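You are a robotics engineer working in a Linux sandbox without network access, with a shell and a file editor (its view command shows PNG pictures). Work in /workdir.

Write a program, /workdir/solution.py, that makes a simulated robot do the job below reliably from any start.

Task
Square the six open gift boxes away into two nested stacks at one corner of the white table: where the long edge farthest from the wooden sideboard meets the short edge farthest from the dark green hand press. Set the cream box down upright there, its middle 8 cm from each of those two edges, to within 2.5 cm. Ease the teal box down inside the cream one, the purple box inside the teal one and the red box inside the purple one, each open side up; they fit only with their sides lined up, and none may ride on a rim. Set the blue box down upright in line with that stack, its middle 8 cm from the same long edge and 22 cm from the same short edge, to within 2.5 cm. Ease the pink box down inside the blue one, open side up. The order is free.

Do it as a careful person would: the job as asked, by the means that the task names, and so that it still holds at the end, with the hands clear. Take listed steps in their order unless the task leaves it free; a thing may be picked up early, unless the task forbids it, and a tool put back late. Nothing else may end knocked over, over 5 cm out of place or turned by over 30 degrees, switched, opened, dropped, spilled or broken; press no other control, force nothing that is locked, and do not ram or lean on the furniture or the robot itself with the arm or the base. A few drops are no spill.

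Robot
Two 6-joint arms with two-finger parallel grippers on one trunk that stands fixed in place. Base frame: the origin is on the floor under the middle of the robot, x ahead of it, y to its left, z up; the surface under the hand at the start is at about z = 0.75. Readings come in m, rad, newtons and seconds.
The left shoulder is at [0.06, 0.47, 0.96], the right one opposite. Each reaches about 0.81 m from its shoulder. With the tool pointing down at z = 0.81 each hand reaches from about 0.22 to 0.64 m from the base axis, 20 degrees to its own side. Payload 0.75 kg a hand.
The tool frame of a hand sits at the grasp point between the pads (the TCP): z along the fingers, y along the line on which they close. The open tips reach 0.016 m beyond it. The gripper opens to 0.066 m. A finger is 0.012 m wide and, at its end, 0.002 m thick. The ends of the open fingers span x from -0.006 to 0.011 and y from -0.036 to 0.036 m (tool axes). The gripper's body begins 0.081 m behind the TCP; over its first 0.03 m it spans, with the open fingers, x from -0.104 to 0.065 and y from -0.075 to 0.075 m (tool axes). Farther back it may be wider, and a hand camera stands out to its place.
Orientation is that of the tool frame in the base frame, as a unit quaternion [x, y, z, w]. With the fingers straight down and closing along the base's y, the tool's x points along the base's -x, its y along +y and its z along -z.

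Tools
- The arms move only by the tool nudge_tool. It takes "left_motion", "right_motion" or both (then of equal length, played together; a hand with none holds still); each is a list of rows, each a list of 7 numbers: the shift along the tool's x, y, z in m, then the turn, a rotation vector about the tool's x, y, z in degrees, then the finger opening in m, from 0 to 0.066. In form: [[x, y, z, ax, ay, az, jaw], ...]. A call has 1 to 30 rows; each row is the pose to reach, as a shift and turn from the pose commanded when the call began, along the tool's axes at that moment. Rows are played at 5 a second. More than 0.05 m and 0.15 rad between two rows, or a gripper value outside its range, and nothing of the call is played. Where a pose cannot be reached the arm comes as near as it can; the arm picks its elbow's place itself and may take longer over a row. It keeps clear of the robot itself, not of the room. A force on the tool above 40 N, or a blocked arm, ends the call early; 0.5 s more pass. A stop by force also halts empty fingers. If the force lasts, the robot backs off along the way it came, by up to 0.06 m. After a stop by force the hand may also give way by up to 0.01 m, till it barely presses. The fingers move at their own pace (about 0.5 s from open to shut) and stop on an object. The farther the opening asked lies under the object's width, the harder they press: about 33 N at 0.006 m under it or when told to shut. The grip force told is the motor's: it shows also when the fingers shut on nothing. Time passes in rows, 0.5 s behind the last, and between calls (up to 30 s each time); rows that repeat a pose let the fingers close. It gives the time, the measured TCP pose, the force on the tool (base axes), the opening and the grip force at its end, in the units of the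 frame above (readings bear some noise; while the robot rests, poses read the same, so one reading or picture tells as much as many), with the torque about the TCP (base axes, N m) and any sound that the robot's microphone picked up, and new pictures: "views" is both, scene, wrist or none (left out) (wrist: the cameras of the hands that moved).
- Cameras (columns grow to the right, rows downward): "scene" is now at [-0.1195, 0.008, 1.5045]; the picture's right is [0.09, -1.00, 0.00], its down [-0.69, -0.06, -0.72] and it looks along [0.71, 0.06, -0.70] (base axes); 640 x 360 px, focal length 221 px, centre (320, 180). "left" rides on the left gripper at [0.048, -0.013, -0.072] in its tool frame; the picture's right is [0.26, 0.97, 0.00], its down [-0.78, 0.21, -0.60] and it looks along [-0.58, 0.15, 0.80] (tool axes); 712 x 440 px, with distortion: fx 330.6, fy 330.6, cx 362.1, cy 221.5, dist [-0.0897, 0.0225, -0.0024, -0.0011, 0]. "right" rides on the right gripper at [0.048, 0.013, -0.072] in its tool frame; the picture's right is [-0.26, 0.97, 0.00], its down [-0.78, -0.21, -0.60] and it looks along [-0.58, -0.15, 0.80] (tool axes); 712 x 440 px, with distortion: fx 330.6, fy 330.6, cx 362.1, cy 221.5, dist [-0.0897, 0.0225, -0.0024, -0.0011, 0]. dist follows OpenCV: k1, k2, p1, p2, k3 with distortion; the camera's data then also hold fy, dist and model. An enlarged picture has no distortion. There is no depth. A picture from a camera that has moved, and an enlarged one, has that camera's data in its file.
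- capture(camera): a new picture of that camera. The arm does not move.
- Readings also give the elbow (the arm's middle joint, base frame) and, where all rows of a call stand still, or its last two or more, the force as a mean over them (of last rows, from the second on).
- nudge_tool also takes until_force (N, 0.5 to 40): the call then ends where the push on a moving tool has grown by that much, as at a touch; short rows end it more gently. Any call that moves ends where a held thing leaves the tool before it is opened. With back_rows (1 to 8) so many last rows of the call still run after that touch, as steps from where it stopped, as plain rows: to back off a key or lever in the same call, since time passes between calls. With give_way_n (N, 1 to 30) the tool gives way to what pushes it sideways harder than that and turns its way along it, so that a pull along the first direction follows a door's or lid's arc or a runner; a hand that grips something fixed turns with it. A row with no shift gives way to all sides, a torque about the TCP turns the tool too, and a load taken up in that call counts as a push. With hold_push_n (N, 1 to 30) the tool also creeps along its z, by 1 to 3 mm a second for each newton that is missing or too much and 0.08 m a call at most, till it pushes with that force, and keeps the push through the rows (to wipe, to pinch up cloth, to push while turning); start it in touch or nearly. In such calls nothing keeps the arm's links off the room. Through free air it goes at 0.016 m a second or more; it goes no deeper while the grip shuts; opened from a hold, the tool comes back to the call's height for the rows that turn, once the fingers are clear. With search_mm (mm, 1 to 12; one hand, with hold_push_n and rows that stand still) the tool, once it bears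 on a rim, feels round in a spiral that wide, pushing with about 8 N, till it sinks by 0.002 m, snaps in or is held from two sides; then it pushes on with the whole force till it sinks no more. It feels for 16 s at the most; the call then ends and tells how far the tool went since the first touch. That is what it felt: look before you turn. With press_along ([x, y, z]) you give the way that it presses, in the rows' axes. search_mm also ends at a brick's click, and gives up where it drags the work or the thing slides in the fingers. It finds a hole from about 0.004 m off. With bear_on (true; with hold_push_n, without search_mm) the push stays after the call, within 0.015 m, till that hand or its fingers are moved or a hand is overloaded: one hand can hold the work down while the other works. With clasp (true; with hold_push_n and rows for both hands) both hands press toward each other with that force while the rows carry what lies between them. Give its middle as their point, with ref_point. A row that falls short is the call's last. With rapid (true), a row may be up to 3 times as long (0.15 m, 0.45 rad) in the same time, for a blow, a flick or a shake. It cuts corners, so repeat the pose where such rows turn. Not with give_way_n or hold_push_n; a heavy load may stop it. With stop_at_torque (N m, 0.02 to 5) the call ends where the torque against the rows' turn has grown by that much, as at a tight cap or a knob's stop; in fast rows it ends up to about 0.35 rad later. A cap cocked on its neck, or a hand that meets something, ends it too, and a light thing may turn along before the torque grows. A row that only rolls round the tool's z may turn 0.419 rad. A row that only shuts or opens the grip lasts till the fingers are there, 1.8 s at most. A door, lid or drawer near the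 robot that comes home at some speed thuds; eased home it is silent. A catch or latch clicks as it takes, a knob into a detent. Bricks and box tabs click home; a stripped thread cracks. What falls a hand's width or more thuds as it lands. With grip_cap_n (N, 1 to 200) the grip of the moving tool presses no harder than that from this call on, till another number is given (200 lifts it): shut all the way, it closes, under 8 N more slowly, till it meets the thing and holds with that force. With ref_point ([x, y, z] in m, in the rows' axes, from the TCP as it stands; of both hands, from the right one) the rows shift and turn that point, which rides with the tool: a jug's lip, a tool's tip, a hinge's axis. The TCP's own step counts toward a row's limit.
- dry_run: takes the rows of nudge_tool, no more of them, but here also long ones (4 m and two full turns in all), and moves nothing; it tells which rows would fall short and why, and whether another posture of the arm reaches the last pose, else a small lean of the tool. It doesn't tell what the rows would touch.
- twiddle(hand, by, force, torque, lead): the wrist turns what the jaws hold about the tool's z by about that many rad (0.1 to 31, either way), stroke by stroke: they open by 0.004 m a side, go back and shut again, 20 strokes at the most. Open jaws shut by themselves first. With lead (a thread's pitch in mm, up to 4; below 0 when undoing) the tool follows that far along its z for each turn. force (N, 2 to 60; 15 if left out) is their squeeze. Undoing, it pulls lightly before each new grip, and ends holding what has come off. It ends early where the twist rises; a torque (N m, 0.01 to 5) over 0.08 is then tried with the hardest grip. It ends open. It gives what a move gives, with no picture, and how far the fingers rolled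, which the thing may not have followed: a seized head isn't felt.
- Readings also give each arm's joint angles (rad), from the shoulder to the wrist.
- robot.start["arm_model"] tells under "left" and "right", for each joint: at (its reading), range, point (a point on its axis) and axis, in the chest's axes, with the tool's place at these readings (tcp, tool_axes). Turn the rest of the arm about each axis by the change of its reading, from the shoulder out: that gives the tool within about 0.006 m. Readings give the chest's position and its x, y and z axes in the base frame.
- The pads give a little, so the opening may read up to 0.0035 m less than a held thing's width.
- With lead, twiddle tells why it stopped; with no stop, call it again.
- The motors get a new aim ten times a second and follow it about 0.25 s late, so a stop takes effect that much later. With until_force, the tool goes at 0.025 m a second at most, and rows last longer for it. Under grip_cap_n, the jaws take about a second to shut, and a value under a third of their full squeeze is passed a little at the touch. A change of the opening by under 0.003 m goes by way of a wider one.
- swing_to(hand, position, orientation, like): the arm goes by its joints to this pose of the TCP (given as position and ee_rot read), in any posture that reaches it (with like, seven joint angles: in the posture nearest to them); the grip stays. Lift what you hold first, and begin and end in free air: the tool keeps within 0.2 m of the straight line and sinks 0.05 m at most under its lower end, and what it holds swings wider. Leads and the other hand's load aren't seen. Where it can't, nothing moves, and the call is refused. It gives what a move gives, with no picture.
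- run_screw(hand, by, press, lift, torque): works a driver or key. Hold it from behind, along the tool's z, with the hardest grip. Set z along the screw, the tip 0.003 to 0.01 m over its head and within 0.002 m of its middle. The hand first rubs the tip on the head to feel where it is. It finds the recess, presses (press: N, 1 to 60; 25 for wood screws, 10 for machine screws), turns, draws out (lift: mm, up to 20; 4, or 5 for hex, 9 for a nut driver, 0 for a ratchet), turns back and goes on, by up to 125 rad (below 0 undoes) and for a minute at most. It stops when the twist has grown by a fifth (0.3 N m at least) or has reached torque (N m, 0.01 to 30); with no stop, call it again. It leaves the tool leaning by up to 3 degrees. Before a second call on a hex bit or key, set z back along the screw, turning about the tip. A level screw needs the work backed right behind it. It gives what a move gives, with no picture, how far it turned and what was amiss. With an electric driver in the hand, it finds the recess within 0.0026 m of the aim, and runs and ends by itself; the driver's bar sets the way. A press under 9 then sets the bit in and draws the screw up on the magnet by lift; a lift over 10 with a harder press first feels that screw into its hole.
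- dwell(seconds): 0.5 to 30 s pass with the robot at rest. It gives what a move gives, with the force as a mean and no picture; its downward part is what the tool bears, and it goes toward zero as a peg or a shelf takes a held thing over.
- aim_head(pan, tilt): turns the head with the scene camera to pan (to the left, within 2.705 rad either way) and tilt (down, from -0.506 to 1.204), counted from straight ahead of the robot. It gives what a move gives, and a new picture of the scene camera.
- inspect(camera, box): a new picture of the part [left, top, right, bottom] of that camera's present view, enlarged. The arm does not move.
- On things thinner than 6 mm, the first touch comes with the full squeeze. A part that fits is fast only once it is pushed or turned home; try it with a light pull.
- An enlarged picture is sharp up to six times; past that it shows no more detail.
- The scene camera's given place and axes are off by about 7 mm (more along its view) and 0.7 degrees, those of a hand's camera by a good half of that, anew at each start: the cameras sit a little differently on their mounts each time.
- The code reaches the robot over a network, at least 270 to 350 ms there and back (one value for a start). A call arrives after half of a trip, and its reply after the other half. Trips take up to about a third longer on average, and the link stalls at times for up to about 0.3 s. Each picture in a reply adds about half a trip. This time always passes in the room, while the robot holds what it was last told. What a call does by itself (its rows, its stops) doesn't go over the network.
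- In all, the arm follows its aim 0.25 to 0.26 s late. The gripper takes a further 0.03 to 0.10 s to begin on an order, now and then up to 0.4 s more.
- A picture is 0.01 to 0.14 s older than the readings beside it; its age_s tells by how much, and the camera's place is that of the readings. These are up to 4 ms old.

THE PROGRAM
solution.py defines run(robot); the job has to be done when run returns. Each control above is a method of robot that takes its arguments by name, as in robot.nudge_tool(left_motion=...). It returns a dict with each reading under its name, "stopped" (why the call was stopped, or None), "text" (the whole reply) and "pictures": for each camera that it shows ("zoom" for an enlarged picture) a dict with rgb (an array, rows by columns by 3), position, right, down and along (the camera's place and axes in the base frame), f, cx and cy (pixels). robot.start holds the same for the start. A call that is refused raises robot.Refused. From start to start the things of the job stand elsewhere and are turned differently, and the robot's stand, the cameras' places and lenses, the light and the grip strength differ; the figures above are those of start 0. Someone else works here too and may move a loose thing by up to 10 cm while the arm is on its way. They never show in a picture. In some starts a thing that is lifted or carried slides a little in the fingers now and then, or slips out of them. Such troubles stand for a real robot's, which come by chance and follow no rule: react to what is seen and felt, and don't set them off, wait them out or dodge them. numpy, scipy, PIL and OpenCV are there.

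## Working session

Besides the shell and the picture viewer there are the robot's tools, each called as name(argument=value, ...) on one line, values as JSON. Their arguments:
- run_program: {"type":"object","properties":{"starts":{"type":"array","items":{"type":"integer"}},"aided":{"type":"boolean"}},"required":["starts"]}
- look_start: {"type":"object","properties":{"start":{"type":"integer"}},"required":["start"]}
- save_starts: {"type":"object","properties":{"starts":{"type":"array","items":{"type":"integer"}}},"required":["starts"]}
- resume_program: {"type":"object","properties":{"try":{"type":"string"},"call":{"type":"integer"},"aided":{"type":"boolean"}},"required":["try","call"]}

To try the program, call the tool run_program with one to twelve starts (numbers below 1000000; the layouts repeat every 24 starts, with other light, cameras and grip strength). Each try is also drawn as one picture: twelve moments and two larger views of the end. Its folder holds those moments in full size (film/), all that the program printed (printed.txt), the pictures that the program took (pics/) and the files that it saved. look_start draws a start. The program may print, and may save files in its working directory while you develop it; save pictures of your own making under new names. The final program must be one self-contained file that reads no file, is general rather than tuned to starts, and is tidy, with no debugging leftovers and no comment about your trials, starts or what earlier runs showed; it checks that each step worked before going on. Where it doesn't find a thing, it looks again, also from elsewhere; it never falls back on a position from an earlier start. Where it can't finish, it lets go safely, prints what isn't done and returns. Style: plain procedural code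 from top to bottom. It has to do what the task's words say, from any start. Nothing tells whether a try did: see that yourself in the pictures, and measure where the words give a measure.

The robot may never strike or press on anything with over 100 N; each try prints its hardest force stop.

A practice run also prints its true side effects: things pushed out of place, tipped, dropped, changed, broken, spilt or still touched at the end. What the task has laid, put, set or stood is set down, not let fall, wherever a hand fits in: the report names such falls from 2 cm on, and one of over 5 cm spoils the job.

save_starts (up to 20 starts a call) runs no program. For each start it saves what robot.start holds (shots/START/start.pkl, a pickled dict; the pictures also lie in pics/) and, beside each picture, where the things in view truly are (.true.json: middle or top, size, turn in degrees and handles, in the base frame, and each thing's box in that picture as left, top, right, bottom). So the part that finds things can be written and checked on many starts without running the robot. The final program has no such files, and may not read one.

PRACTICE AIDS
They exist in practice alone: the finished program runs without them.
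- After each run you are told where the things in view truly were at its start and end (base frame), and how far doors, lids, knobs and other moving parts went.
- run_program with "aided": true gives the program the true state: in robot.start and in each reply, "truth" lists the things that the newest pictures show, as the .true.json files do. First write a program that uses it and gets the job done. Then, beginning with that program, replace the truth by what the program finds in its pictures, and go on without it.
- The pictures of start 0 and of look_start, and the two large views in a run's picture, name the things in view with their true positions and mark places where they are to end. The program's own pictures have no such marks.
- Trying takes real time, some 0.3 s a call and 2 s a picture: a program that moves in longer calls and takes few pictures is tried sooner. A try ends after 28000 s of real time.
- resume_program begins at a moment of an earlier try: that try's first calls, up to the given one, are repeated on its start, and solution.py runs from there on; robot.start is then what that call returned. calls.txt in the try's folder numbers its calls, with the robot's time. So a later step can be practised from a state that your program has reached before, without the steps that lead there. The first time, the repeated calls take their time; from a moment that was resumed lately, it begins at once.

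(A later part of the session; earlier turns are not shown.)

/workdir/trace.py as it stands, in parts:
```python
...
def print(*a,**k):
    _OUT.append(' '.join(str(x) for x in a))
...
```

View /workdir/v/a.png

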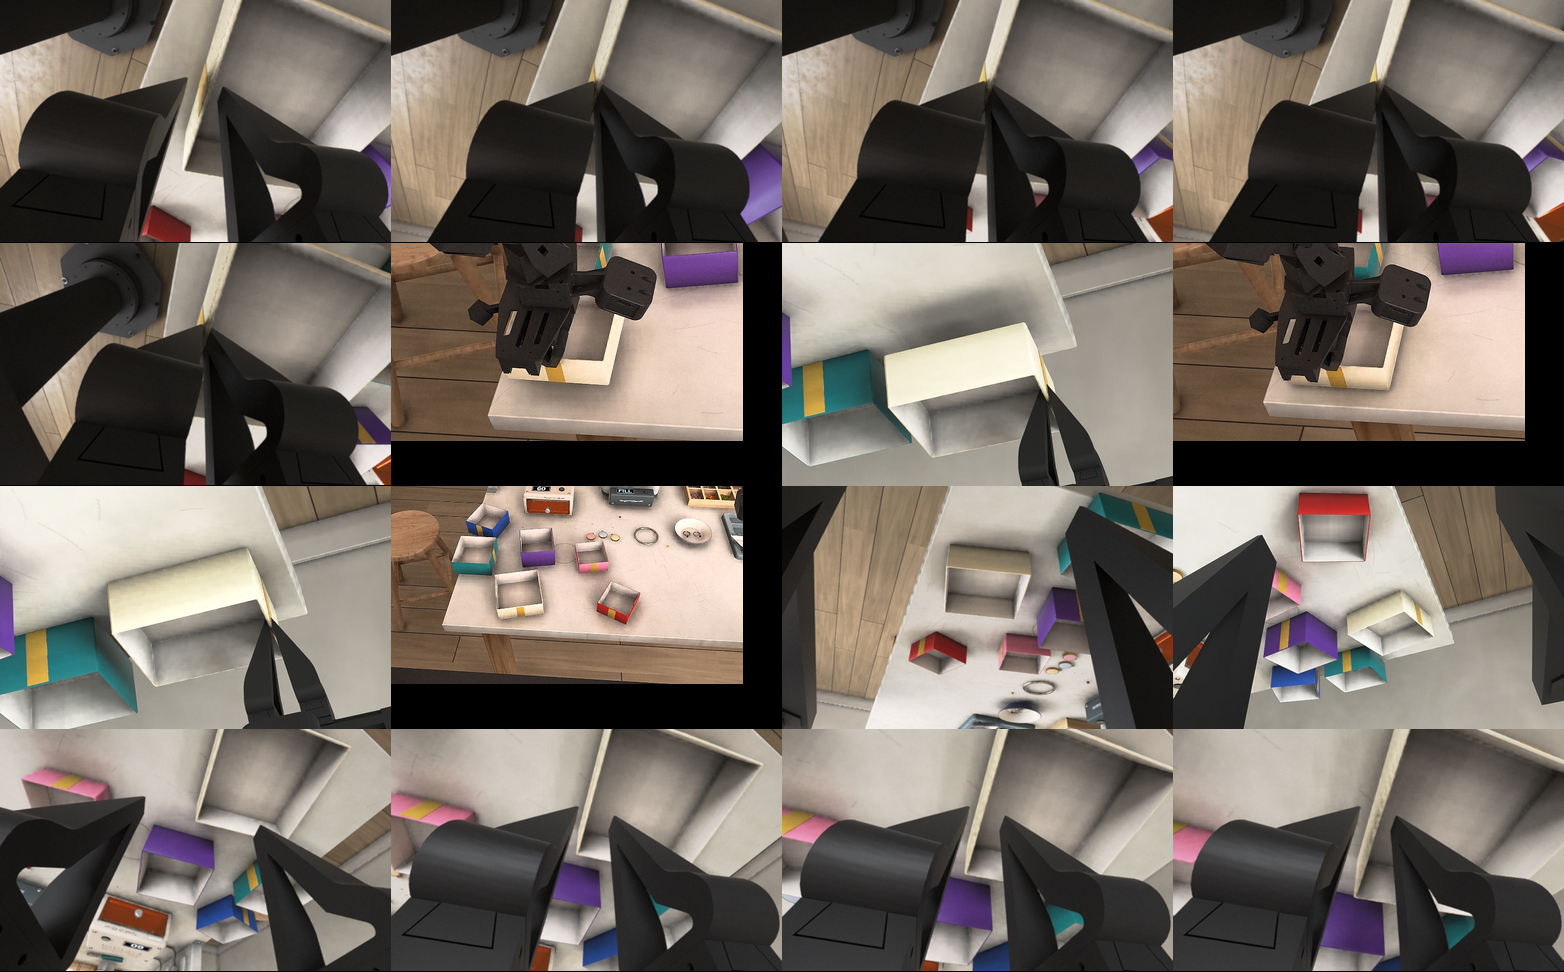

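run_program(starts=[2416,2417,2418,2419,2420,2421,2422,2423,2424,2426], aided=false)

```text
start 2416: the program ran to its end; ended at 527 s after 253 calls; force stops 0; side effects: none; picture: runs/025_start2416/film.png
truly, at the start (base frame, m): large gift box middle [0.31, 0.02, 0.771], turned -90.0 degrees; table front strip top [0.36, -0.7, 0.75], turned -90.0 degrees; wide gift box middle [0.441, 0.23, 0.773], turned 178.0 degrees; spare box top [0.31, 0.02, 0.754], turned -90.0 degrees; tall gift box middle [0.425, 0.086, 0.778], turned -90.0 degrees; stock box top [0.441, 0.23, 0.754], turned 178.0 degrees; small gift box middle [0.275, -0.173, 0.768], turned -77.0 degrees; stock box top [0.425, 0.086, 0.754], turned -90.0 degrees; medium gift box middle [0.568, 0.13, 0.773], turned -156.0 degrees; small gift box middle [0.44, -0.105, 0.768], turned -143.0 degrees; stock box top [0.568, 0.13, 0.754], turned -156.0 degrees; resin pendant middle [0.563, -0.076, 0.752], turned -110.0 degrees; resin pendant middle [0.563, -0.145, 0.752], turned -60.0 degrees; resin pendant middle [0.573, -0.111, 0.752], turned -85.0 degrees; uv lamp start key middle [0.68, 0.02, 0.829], slid to -0.0 (shut 0.0, open 0.002); metal bangle middle [0.575, -0.24, 0.753], turned -90.0 degrees
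truly, at the end (base frame, m): large gift box middle [0.316, 0.194, 0.771], turned -90.0 degrees; table front strip top [0.36, -0.7, 0.75], turned -90.0 degrees; wide gift box middle [0.315, 0.194, 0.777], turned 180.0 degrees; spare box top [0.316, 0.194, 0.754], turned -90.0 degrees; tall gift box middle [0.316, 0.195, 0.786], turned -91.0 degrees; stock box top [0.315, 0.194, 0.758], turned 180.0 degrees; small gift box middle [0.317, 0.194, 0.78], turned -90.0 degrees; stock box top [0.316, 0.195, 0.762], turned -91.0 degrees; medium gift box middle [0.31, 0.056, 0.773], turned 180.0 degrees; small gift box middle [0.31, 0.056, 0.772], turned -90.0 degrees; stock box top [0.31, 0.056, 0.754], turned 180.0 degrees; stray pony bead middle [0.535, -0.3, 0.752], turned -90.0 degrees; finger ring middle [0.583, -0.36, 0.76], turned -90.0 degrees; metal bangle middle [0.575, -0.24, 0.753], turned -90.0 degrees; ring dish middle [0.585, -0.375, 0.762], turned -90.0 degrees; resin pendant middle [0.563, -0.145, 0.752], turned -60.0 degrees
truly, parts that move: uv lamp start key slides from 0 (shut) to 2 (open) mm: -0 at the start, -0 to -0 on the way, -0 at the end; uv lamp tray slides from 0 (shut) to 95 (open) mm: 0 at the start, 0 to 0 on the way, 0 at the end
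Setback: the blue box is not where it was

start 2417: the program ran to its end; ended at 474 s after 225 calls; force stops 0; side effects: none; picture: runs/025_start2417/film.png
truly, at the start (base frame, m): large gift box middle [0.276, 0.186, 0.771], turned 97.0 degrees; wide gift box middle [0.45, 0.25, 0.773], turned -90.0 degrees; spare box top [0.276, 0.186, 0.754], turned 97.0 degrees; tall gift box middle [0.469, 0.108, 0.778], turned 52.0 degrees; stock box top [0.45, 0.25, 0.754], turned -90.0 degrees; small gift box middle [0.309, -0.037, 0.768], turned -140.0 degrees; stock box top [0.469, 0.108, 0.754], turned 52.0 degrees; medium gift box middle [0.56, 0.269, 0.773], turned -89.0 degrees; small gift box middle [0.45, -0.02, 0.768], turned -90.0 degrees; stock box top [0.56, 0.269, 0.754], turned -89.0 degrees; resin pendant middle [0.563, -0.026, 0.752], turned -110.0 degrees; resin pendant middle [0.573, -0.061, 0.752], turned -85.0 degrees; resin pendant middle [0.563, -0.096, 0.752], turned -60.0 degrees; uv lamp start key middle [0.68, 0.07, 0.829], slid to -0.0 (shut 0.0, open 0.002); metal bangle middle [0.575, -0.19, 0.753], turned -90.0 degrees; uv lamp tray middle [0.688, 0.11, 0.768], slid to 0.0 (shut 0.0, open 0.095)
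truly, at the end (base frame, m): large gift box middle [0.308, 0.252, 0.771], turned 91.0 degrees; table front strip top [0.36, -0.65, 0.75], turned -90.0 degrees; wide gift box middle [0.31, 0.25, 0.777], turned -89.0 degrees; spare box top [0.308, 0.252, 0.754], turned 91.0 degrees; tall gift box middle [0.311, 0.25, 0.786], turned 90.0 degrees; stock box top [0.31, 0.25, 0.758], turned -89.0 degrees; small gift box middle [0.311, 0.25, 0.78], turned -180.0 degrees; stock box top [0.311, 0.25, 0.762], turned 90.0 degrees; medium gift box middle [0.31, 0.112, 0.773], turned -90.0 degrees; small gift box middle [0.309, 0.111, 0.772], turned -90.0 degrees; stock box top [0.31, 0.112, 0.754], turned -90.0 degrees; stray pony bead middle [0.535, -0.25, 0.752], turned -90.0 degrees; finger ring middle [0.583, -0.31, 0.76], turned -90.0 degrees; finger ring middle [0.584, -0.341, 0.76], turned -50.0 degrees; ring dish middle [0.585, -0.325, 0.762], turned -90.0 degrees; white triangle scoop middle [0.55, -0.477, 0.77], turned 116.0 degrees
truly, parts that move: uv lamp start key slides from 0 (shut) to 2 (open) mm: -0 at the start, -0 to -0 on the way, -0 at the end; uv lamp tray slides from 0 (shut) to 95 (open) mm: 0 at the start, 0 to 0 on the way, 0 at the end; cleaner start key slides from 0 (shut) to 2 (open) mm: -0 at the start, -0 to -0 on the way, -0 at the end
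Setback: the left arm was stopped: stopped in row 10 (left hand): the held thing left the tool; the commanded pose is now the measured one

start 2418: the program ran to its end; ended at 514 s after 248 calls; force stops 0; side effects: none; picture: runs/025_start2418/film.png
truly, at the start (base frame, m): large gift box middle [0.304, -0.038, 0.771], turned -101.0 degrees; table front strip top [0.36, -0.75, 0.75], turned -90.0 degrees; wide gift box middle [0.453, 0.172, 0.773], turned 174.0 degrees; spare box top [0.304, -0.038, 0.754], turned -101.0 degrees; tall gift box middle [0.441, 0.012, 0.778], turned -163.0 degrees; stock box top [0.453, 0.172, 0.754], turned 174.0 degrees; small gift box middle [0.378, -0.276, 0.768], turned 149.0 degrees; stock box top [0.441, 0.012, 0.754], turned -163.0 degrees; medium gift box middle [0.601, 0.191, 0.773], turned -84.0 degrees; small gift box middle [0.47, -0.125, 0.768], turned 85.0 degrees; stock box top [0.601, 0.191, 0.754], turned -84.0 degrees; resin pendant middle [0.563, -0.126, 0.752], turned -110.0 degrees; resin pendant middle [0.563, -0.196, 0.752], turned -60.0 degrees; resin pendant middle [0.573, -0.161, 0.752], turned -85.0 degrees; metal bangle middle [0.575, -0.29, 0.753], turned -90.0 degrees; uv lamp start key middle [0.68, -0.03, 0.829], slid to -0.0 (shut 0.0, open 0.002)
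truly, at the end (base frame, m): large gift box middle [0.31, 0.151, 0.771], turned -90.0 degrees; table front strip top [0.36, -0.75, 0.75], turned -90.0 degrees; wide gift box middle [0.312, 0.152, 0.777], turned -180.0 degrees; spare box top [0.31, 0.151, 0.754], turned -90.0 degrees; tall gift box middle [0.314, 0.151, 0.786], turned -179.0 degrees; stock box top [0.312, 0.152, 0.758], turned -180.0 degrees; small gift box middle [0.313, 0.151, 0.78], turned -180.0 degrees; stock box top [0.314, 0.151, 0.762], turned -179.0 degrees; medium gift box middle [0.311, 0.01, 0.773], turned -90.0 degrees; small gift box middle [0.31, 0.01, 0.772], turned 90.0 degrees; stock box top [0.311, 0.01, 0.754], turned -90.0 degrees; stray pony bead middle [0.535, -0.35, 0.752], turned -90.0 degrees; metal bangle middle [0.575, -0.29, 0.753], turned -90.0 degrees; resin pendant middle [0.563, -0.196, 0.752], turned -60.0 degrees; ring dish middle [0.585, -0.425, 0.762], turned -90.0 degrees; resin pendant middle [0.573, -0.161, 0.752], turned -85.0 degrees
truly, parts that move: uv lamp start key slides from 0 (shut) to 2 (open) mm: -0 at the start, -0 to -0 on the way, -0 at the end; uv lamp tray slides from 0 (shut) to 95 (open) mm: 0 at the start, 0 to 0 on the way, 0 at the end
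Setback: the purple box is not where it was

start 2419: the program ran to its end; ended at 557 s after 261 calls; force stops 0; side effects: none; picture: runs/025_start2419/film.png
truly, at the start (base frame, m): large gift box middle [0.288, -0.025, 0.771], turned 56.0 degrees; table front strip top [0.36, -0.7, 0.75], turned -90.0 degrees; wide gift box middle [0.467, 0.229, 0.773], turned 104.0 degrees; spare box top [0.288, -0.025, 0.754], turned 56.0 degrees; tall gift box middle [0.434, 0.047, 0.778], turned 17.0 degrees; stock box top [0.467, 0.229, 0.754], turned 104.0 degrees; small gift box middle [0.377, -0.166, 0.768], turned 93.0 degrees; stock box top [0.434, 0.047, 0.754], turned 17.0 degrees; medium gift box middle [0.579, 0.098, 0.773], turned 84.0 degrees; small gift box middle [0.481, -0.073, 0.768], turned 14.0 degrees; stock box top [0.579, 0.098, 0.754], turned 84.0 degrees; resin pendant middle [0.563, -0.146, 0.752], turned -60.0 degrees; resin pendant middle [0.563, -0.076, 0.752], turned -110.0 degrees; resin pendant middle [0.573, -0.111, 0.752], turned -85.0 degrees; metal bangle middle [0.575, -0.24, 0.753], turned -90.0 degrees; uv lamp start key middle [0.68, 0.02, 0.829], slid to -0.0 (shut 0.0, open 0.002)
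truly, at the end (base frame, m): large gift box middle [0.309, 0.196, 0.771], turned 90.0 degrees; table front strip top [0.36, -0.7, 0.75], turned -90.0 degrees; wide gift box middle [0.31, 0.194, 0.777], turned 90.0 degrees; spare box top [0.309, 0.196, 0.754], turned 90.0 degrees; tall gift box middle [0.31, 0.194, 0.786], turned 0.0 degrees; stock box top [0.31, 0.194, 0.758], turned 90.0 degrees; small gift box middle [0.309, 0.194, 0.78], turned 90.0 degrees; stock box top [0.31, 0.194, 0.762], turned 0.0 degrees; medium gift box middle [0.31, 0.054, 0.773], turned 90.0 degrees; small gift box middle [0.31, 0.055, 0.772], turned 91.0 degrees; stock box top [0.31, 0.054, 0.754], turned 90.0 degrees; stray pony bead middle [0.535, -0.3, 0.752], turned -90.0 degrees; finger ring middle [0.583, -0.36, 0.76], turned -90.0 degrees; metal bangle middle [0.575, -0.24, 0.753], turned -90.0 degrees; ring dish middle [0.585, -0.375, 0.762], turned -90.0 degrees; resin pendant middle [0.563, -0.146, 0.752], turned -60.0 degrees
truly, parts that move: uv lamp start key slides from 0 (shut) to 2 (open) mm: -0 at the start, -0 to -0 on the way, -0 at the end; uv lamp tray slides from 0 (shut) to 95 (open) mm: 0 at the start, 0 to 0 on the way, 0 at the end
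Setback: the left arm was stopped: stopped in row 10 (left hand): the held thing left the tool; the commanded pose is now the measured one

start 2420: the program ran to its end; ended at 524 s after 235 calls; force stops 0; side effects: none; picture: runs/025_start2420/film.png
truly, at the start (base frame, m): large gift box middle [0.317, -0.004, 0.771], turned -24.0 degrees; table front strip top [0.36, -0.75, 0.75], turned -90.0 degrees; wide gift box middle [0.468, 0.157, 0.773], turned -94.0 degrees; spare box top [0.317, -0.004, 0.754], turned -24.0 degrees; tall gift box middle [0.484, 0.035, 0.778], turned -81.0 degrees; stock box top [0.468, 0.157, 0.754], turned -94.0 degrees; small gift box middle [0.307, -0.155, 0.768], turned -178.0 degrees; medium gift box middle [0.642, 0.163, 0.773], turned -31.0 degrees; small gift box middle [0.461, -0.107, 0.768], turned -105.0 degrees; stock box top [0.642, 0.163, 0.754], turned -31.0 degrees; resin pendant middle [0.563, -0.126, 0.752], turned -110.0 degrees; resin pendant middle [0.563, -0.196, 0.752], turned -60.0 degrees; resin pendant middle [0.573, -0.161, 0.752], turned -85.0 degrees; metal bangle middle [0.575, -0.29, 0.753], turned -90.0 degrees; uv lamp start key middle [0.68, -0.03, 0.829], slid to -0.0 (shut 0.0, open 0.002)
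truly, at the end (base frame, m): large gift box middle [0.309, 0.15, 0.771], turned 0.0 degrees; table front strip top [0.36, -0.75, 0.75], turned -90.0 degrees; wide gift box middle [0.308, 0.149, 0.777], turned -90.0 degrees; spare box top [0.309, 0.15, 0.754], turned 0.0 degrees; tall gift box middle [0.31, 0.147, 0.786], turned -90.0 degrees; stock box top [0.308, 0.149, 0.758], turned -90.0 degrees; small gift box middle [0.309, 0.146, 0.78], turned 179.0 degrees; stock box top [0.31, 0.147, 0.762], turned -90.0 degrees; medium gift box middle [0.311, 0.009, 0.773], turned 0.0 degrees; small gift box middle [0.31, 0.01, 0.772], turned -90.0 degrees; stock box top [0.311, 0.009, 0.754], turned 0.0 degrees; stray pony bead middle [0.535, -0.35, 0.752], turned -90.0 degrees; metal bangle middle [0.575, -0.29, 0.753], turned -90.0 degrees; resin pendant middle [0.563, -0.196, 0.752], turned -60.0 degrees; ring dish middle [0.585, -0.425, 0.762], turned -90.0 degrees; resin pendant middle [0.573, -0.161, 0.752], turned -85.0 degrees
truly, parts that move: uv lamp start key slides from 0 (shut) to 2 (open) mm: -0 at the start, -0 to -0 on the way, -0 at the end; uv lamp tray slides from 0 (shut) to 95 (open) mm: 0 at the start, 0 to 0 on the way, 0 at the end
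Setback: the teal box is not where it was
Setback: the left arm was stopped: stopped in row 10 (left hand): the held thing left the tool; the commanded pose is now the measured one

start 2421: the program ran to its end; ended at 439 s after 219 calls; force stops 0; side effects: none; picture: runs/025_start2421/film.png
truly, at the start (base frame, m): large gift box middle [0.302, 0.099, 0.771], turned 149.0 degrees; table front strip top [0.36, -0.7, 0.75], turned -90.0 degrees; wide gift box middle [0.458, 0.214, 0.773], turned -93.0 degrees; spare box top [0.302, 0.099, 0.754], turned 149.0 degrees; tall gift box middle [0.456, 0.071, 0.778], turned -161.0 degrees; stock box top [0.458, 0.214, 0.754], turned -93.0 degrees; small gift box middle [0.328, -0.139, 0.768], turned 94.0 degrees; stock box top [0.456, 0.071, 0.754], turned -161.0 degrees; medium gift box middle [0.671, 0.247, 0.773], turned 179.0 degrees; small gift box middle [0.435, -0.067, 0.768], turned -20.0 degrees; stock box top [0.671, 0.247, 0.754], turned 179.0 degrees; resin pendant middle [0.563, -0.076, 0.752], turned -110.0 degrees; resin pendant middle [0.563, -0.146, 0.752], turned -60.0 degrees; resin pendant middle [0.573, -0.111, 0.752], turned -85.0 degrees; metal bangle middle [0.575, -0.24, 0.753], turned -90.0 degrees; uv lamp start key middle [0.68, 0.02, 0.829], slid to -0.0 (shut 0.0, open 0.002)
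truly, at the end (base frame, m): large gift box middle [0.309, 0.203, 0.771], turned -180.0 degrees; table front strip top [0.36, -0.7, 0.75], turned -90.0 degrees; wide gift box middle [0.311, 0.203, 0.777], turned -90.0 degrees; spare box top [0.309, 0.203, 0.754], turned -180.0 degrees; tall gift box middle [0.311, 0.202, 0.786], turned -180.0 degrees; stock box top [0.311, 0.203, 0.758], turned -90.0 degrees; small gift box middle [0.311, 0.202, 0.78], turned 90.0 degrees; stock box top [0.311, 0.202, 0.762], turned -180.0 degrees; medium gift box middle [0.309, 0.058, 0.773], turned 180.0 degrees; small gift box middle [0.309, 0.058, 0.772], turned 0.0 degrees; stock box top [0.309, 0.058, 0.754], turned 180.0 degrees; stray pony bead middle [0.535, -0.3, 0.752], turned -90.0 degrees; metal bangle middle [0.575, -0.24, 0.753], turned -90.0 degrees; finger ring middle [0.583, -0.36, 0.76], turned -90.0 degrees; ring dish middle [0.585, -0.375, 0.762], turned -90.0 degrees; resin pendant middle [0.563, -0.146, 0.752], turned -60.0 degrees
truly, parts that move: uv lamp start key slides from 0 (shut) to 2 (open) mm: -0 at the start, -0 to -0 on the way, -0 at the end; uv lamp tray slides from 0 (shut) to 95 (open) mm: 0 at the start, 0 to 0 on the way, 0 at the end

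start 2422: the program ran to its end; ended at 458 s after 218 calls; force stops 0; side effects: none; picture: runs/025_start2422/film.png
truly, at the start (base frame, m): large gift box middle [0.364, 0.1, 0.771], turned 82.0 degrees; table front strip top [0.41, -0.65, 0.75], turned -90.0 degrees; wide gift box middle [0.505, 0.237, 0.773], turned -1.0 degrees; spare box top [0.364, 0.1, 0.754], turned 82.0 degrees; tall gift box middle [0.525, 0.106, 0.778], turned -83.0 degrees; stock box top [0.505, 0.237, 0.754], turned -1.0 degrees; small gift box middle [0.342, -0.051, 0.768], turned 155.0 degrees; stock box top [0.525, 0.106, 0.754], turned -83.0 degrees; medium gift box middle [0.742, 0.249, 0.773], turned -95.0 degrees; small gift box middle [0.523, -0.011, 0.768], turned -167.0 degrees; resin pendant middle [0.613, -0.026, 0.752], turned -110.0 degrees; resin pendant middle [0.613, -0.096, 0.752], turned -60.0 degrees; resin pendant middle [0.623, -0.061, 0.752], turned -85.0 degrees; metal bangle middle [0.625, -0.19, 0.753], turned -90.0 degrees; uv lamp start key middle [0.73, 0.07, 0.829], slid to -0.0 (shut 0.0, open 0.002); finger ring middle [0.633, -0.31, 0.76], turned -90.0 degrees
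truly, at the end (base frame, m): large gift box middle [0.357, 0.245, 0.771], turned 91.0 degrees; table front strip top [0.41, -0.65, 0.75], turned -90.0 degrees; wide gift box middle [0.359, 0.243, 0.777], turned 1.0 degrees; spare box top [0.357, 0.245, 0.754], turned 91.0 degrees; tall gift box middle [0.36, 0.241, 0.786], turned -89.0 degrees; stock box top [0.359, 0.243, 0.758], turned 1.0 degrees; small gift box middle [0.359, 0.24, 0.78], turned 180.0 degrees; stock box top [0.36, 0.241, 0.762], turned -89.0 degrees; medium gift box middle [0.357, 0.106, 0.773], turned -90.0 degrees; small gift box middle [0.357, 0.104, 0.772], turned -180.0 degrees; stock box top [0.357, 0.106, 0.754], turned -90.0 degrees; stray pony bead middle [0.585, -0.25, 0.752], turned -90.0 degrees; white triangle scoop middle [0.6, -0.477, 0.77], turned 116.0 degrees; finger ring middle [0.633, -0.31, 0.76], turned -90.0 degrees; finger ring middle [0.634, -0.341, 0.76], turned -50.0 degrees; ring dish middle [0.635, -0.325, 0.762], turned -90.0 degrees
truly, parts that move: uv lamp start key slides from 0 (shut) to 2 (open) mm: -0 at the start, -0 to -0 on the way, -0 at the end; uv lamp tray slides from 0 (shut) to 95 (open) mm: 0 at the start, 0 to 0 on the way, 0 at the end; cleaner lid turns from 0 (shut) to 102 (open) degrees: -0 at the start, -0 to -0 on the way, -0 at the end

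start 2423: the program ran to its end; ended at 523 s after 242 calls; force stops 0; side effects: none; picture: runs/025_start2423/film.png
truly, at the start (base frame, m): large gift box middle [0.297, 0.076, 0.771], turned 133.0 degrees; table front strip top [0.36, -0.65, 0.75], turned -90.0 degrees; wide gift box middle [0.463, 0.237, 0.773], turned 161.0 degrees; spare box top [0.297, 0.076, 0.754], turned 133.0 degrees; tall gift box middle [0.449, 0.092, 0.778], turned -84.0 degrees; stock box top [0.463, 0.237, 0.754], turned 161.0 degrees; small gift box middle [0.415, -0.124, 0.768], turned 70.0 degrees; stock box top [0.449, 0.092, 0.754], turned -84.0 degrees; medium gift box middle [0.643, 0.257, 0.773], turned -84.0 degrees; small gift box middle [0.45, -0.02, 0.768], turned -90.0 degrees; stock box top [0.643, 0.257, 0.754], turned -84.0 degrees; resin pendant middle [0.563, -0.026, 0.752], turned -110.0 degrees; resin pendant middle [0.563, -0.095, 0.752], turned -60.0 degrees; resin pendant middle [0.573, -0.061, 0.752], turned -85.0 degrees; uv lamp start key middle [0.68, 0.07, 0.829], slid to -0.0 (shut 0.0, open 0.002); uv resin lamp middle [0.71, 0.11, 0.79], turned -90.0 degrees
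truly, at the end (base frame, m): large gift box middle [0.306, 0.251, 0.771], turned 90.0 degrees; table front strip top [0.36, -0.65, 0.75], turned -90.0 degrees; wide gift box middle [0.306, 0.25, 0.777], turned -180.0 degrees; spare box top [0.306, 0.251, 0.754], turned 90.0 degrees; tall gift box middle [0.308, 0.251, 0.786], turned -90.0 degrees; stock box top [0.306, 0.25, 0.758], turned -180.0 degrees; small gift box middle [0.308, 0.25, 0.78], turned 90.0 degrees; stock box top [0.308, 0.251, 0.762], turned -90.0 degrees; medium gift box middle [0.31, 0.109, 0.773], turned -90.0 degrees; small gift box middle [0.31, 0.109, 0.772], turned -90.0 degrees; stock box top [0.31, 0.109, 0.754], turned -90.0 degrees; stray pony bead middle [0.535, -0.25, 0.752], turned -90.0 degrees; finger ring middle [0.583, -0.31, 0.76], turned -90.0 degrees; finger ring middle [0.584, -0.341, 0.76], turned -50.0 degrees; ring dish middle [0.585, -0.325, 0.762], turned -90.0 degrees; white triangle scoop middle [0.55, -0.477, 0.77], turned 116.0 degrees
truly, parts that move: uv lamp start key slides from 0 (shut) to 2 (open) mm: -0 at the start, -0 to -0 on the way, -0 at the end; uv lamp tray slides from 0 (shut) to 95 (open) mm: 0 at the start, 0 to 0 on the way, 0 at the end
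Setback: the red box is not where it was

start 2424: the program ran to its end; ended at 462 s after 220 calls; force stops 0; side effects: none; picture: runs/025_start2424/film.png
truly, at the start (base frame, m): large gift box middle [0.428, 0.02, 0.771], turned 0.0 degrees; table front strip top [0.46, -0.75, 0.75], turned -90.0 degrees; wide gift box middle [0.55, 0.15, 0.773], turned -90.0 degrees; spare box top [0.428, 0.02, 0.754], turned 0.0 degrees; tall gift box middle [0.577, 0.027, 0.778], turned -68.0 degrees; stock box top [0.55, 0.15, 0.754], turned -90.0 degrees; small gift box middle [0.405, -0.147, 0.768], turned 137.0 degrees; stock box top [0.577, 0.027, 0.754], turned -68.0 degrees; medium gift box middle [0.686, 0.177, 0.773], turned 98.0 degrees; small gift box middle [0.538, -0.112, 0.768], turned -9.0 degrees; resin pendant middle [0.663, -0.126, 0.752], turned -110.0 degrees; resin pendant middle [0.663, -0.196, 0.752], turned -60.0 degrees; resin pendant middle [0.673, -0.161, 0.752], turned -85.0 degrees
truly, at the end (base frame, m): large gift box middle [0.406, 0.152, 0.771], turned 1.0 degrees; table front strip top [0.46, -0.75, 0.75], turned -90.0 degrees; wide gift box middle [0.408, 0.151, 0.777], turned -89.0 degrees; tall gift box middle [0.41, 0.152, 0.786], turned -89.0 degrees; stock box top [0.408, 0.151, 0.758], turned -89.0 degrees; small gift box middle [0.411, 0.152, 0.78], turned 91.0 degrees; stock box top [0.41, 0.152, 0.762], turned -89.0 degrees; medium gift box middle [0.409, 0.01, 0.773], turned 90.0 degrees; small gift box middle [0.409, 0.01, 0.772], turned -1.0 degrees; stock box top [0.409, 0.01, 0.754], turned 90.0 degrees; stray pony bead middle [0.635, -0.35, 0.752], turned -90.0 degrees
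truly, parts that move: uv lamp start key slides from 0 (shut) to 2 (open) mm: -0 at the start, -0 to -0 on the way, -0 at the end; uv lamp tray slides from 0 (shut) to 95 (open) mm: 0 at the start, 0 to 0 on the way, 0 at the end

start 2426: the program ran to its end; ended at 524 s after 242 calls; force stops 0; side effects: none; picture: runs/025_start2426/film.png
truly, at the start (base frame, m): large gift box middle [0.381, 0.084, 0.771], turned 99.0 degrees; table front strip top [0.46, -0.65, 0.75], turned -90.0 degrees; wide gift box middle [0.54, 0.254, 0.773], turned 0.0 degrees; spare box top [0.381, 0.084, 0.754], turned 99.0 degrees; tall gift box middle [0.555, 0.09, 0.778], turned -102.0 degrees; stock box top [0.54, 0.254, 0.754], turned 0.0 degrees; small gift box middle [0.382, -0.131, 0.768], turned 124.0 degrees; medium gift box middle [0.663, 0.261, 0.773], turned 80.0 degrees; small gift box middle [0.568, -0.113, 0.768], turned -66.0 degrees; stock box top [0.663, 0.261, 0.754], turned 80.0 degrees
truly, at the end (base frame, m): large gift box middle [0.413, 0.25, 0.771], turned 90.0 degrees; table front strip top [0.46, -0.65, 0.75], turned -90.0 degrees; wide gift box middle [0.415, 0.248, 0.777], turned 0.0 degrees; tall gift box middle [0.416, 0.246, 0.786], turned -90.0 degrees; stock box top [0.415, 0.248, 0.758], turned 0.0 degrees; small gift box middle [0.416, 0.246, 0.78], turned 91.0 degrees; stock box top [0.416, 0.246, 0.762], turned -90.0 degrees; medium gift box middle [0.412, 0.107, 0.773], turned 90.0 degrees; small gift box middle [0.413, 0.106, 0.772], turned -90.0 degrees; stock box top [0.412, 0.107, 0.754], turned 90.0 degrees; stray pony bead middle [0.635, -0.25, 0.752], turned -90.0 degrees
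truly, parts that move: uv lamp start key slides from 0 (shut) to 2 (open) mm: -0 at the start, -0 to -0 on the way, -0 at the end; uv lamp tray slides from 0 (shut) to 95 (open) mm: 0 at the start, 0 to 0 on the way, 0 at the end
```

```bash
cd /workdir && md5sum solution.py final_v2.py && wc -l solution.py && python -c "import ast;ast.parse(open('solution.py').read());print('ok')" && grep -nE "truth|open\(|np\.load|pickle|imwrite|imread" solution.py; ls runs | tail -25
```

```text
f07f52ad44d7c6f2ab1f3c810c88741d  solution.py
f07f52ad44d7c6f2ab1f3c810c88741d  final_v2.py
1346 solution.py
ok
023_start121
023_start122
023_start123
023_start124
023_start125
024_start2406
024_start2407
024_start2408
024_start2409
024_start2410
024_start2411
024_start2412
024_start2413
024_start2414
024_start2415
025_start2416
025_start2417
025_start2418
025_start2419
025_start2420
025_start2421
025_start2422
025_start2423
025_start2424
025_start2426
```

View /workdir/runs/025_start2420/film.png

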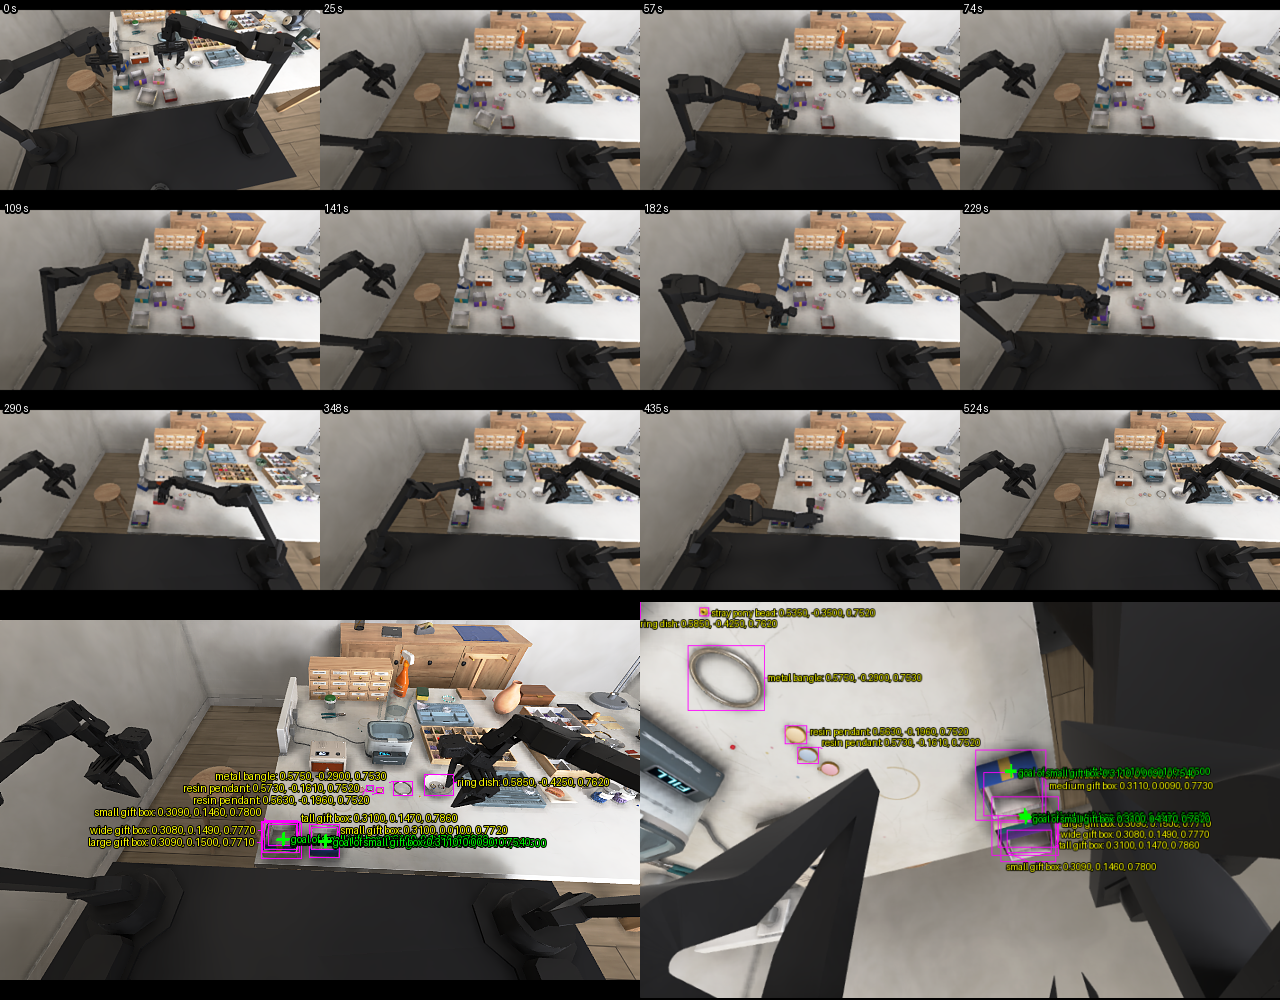

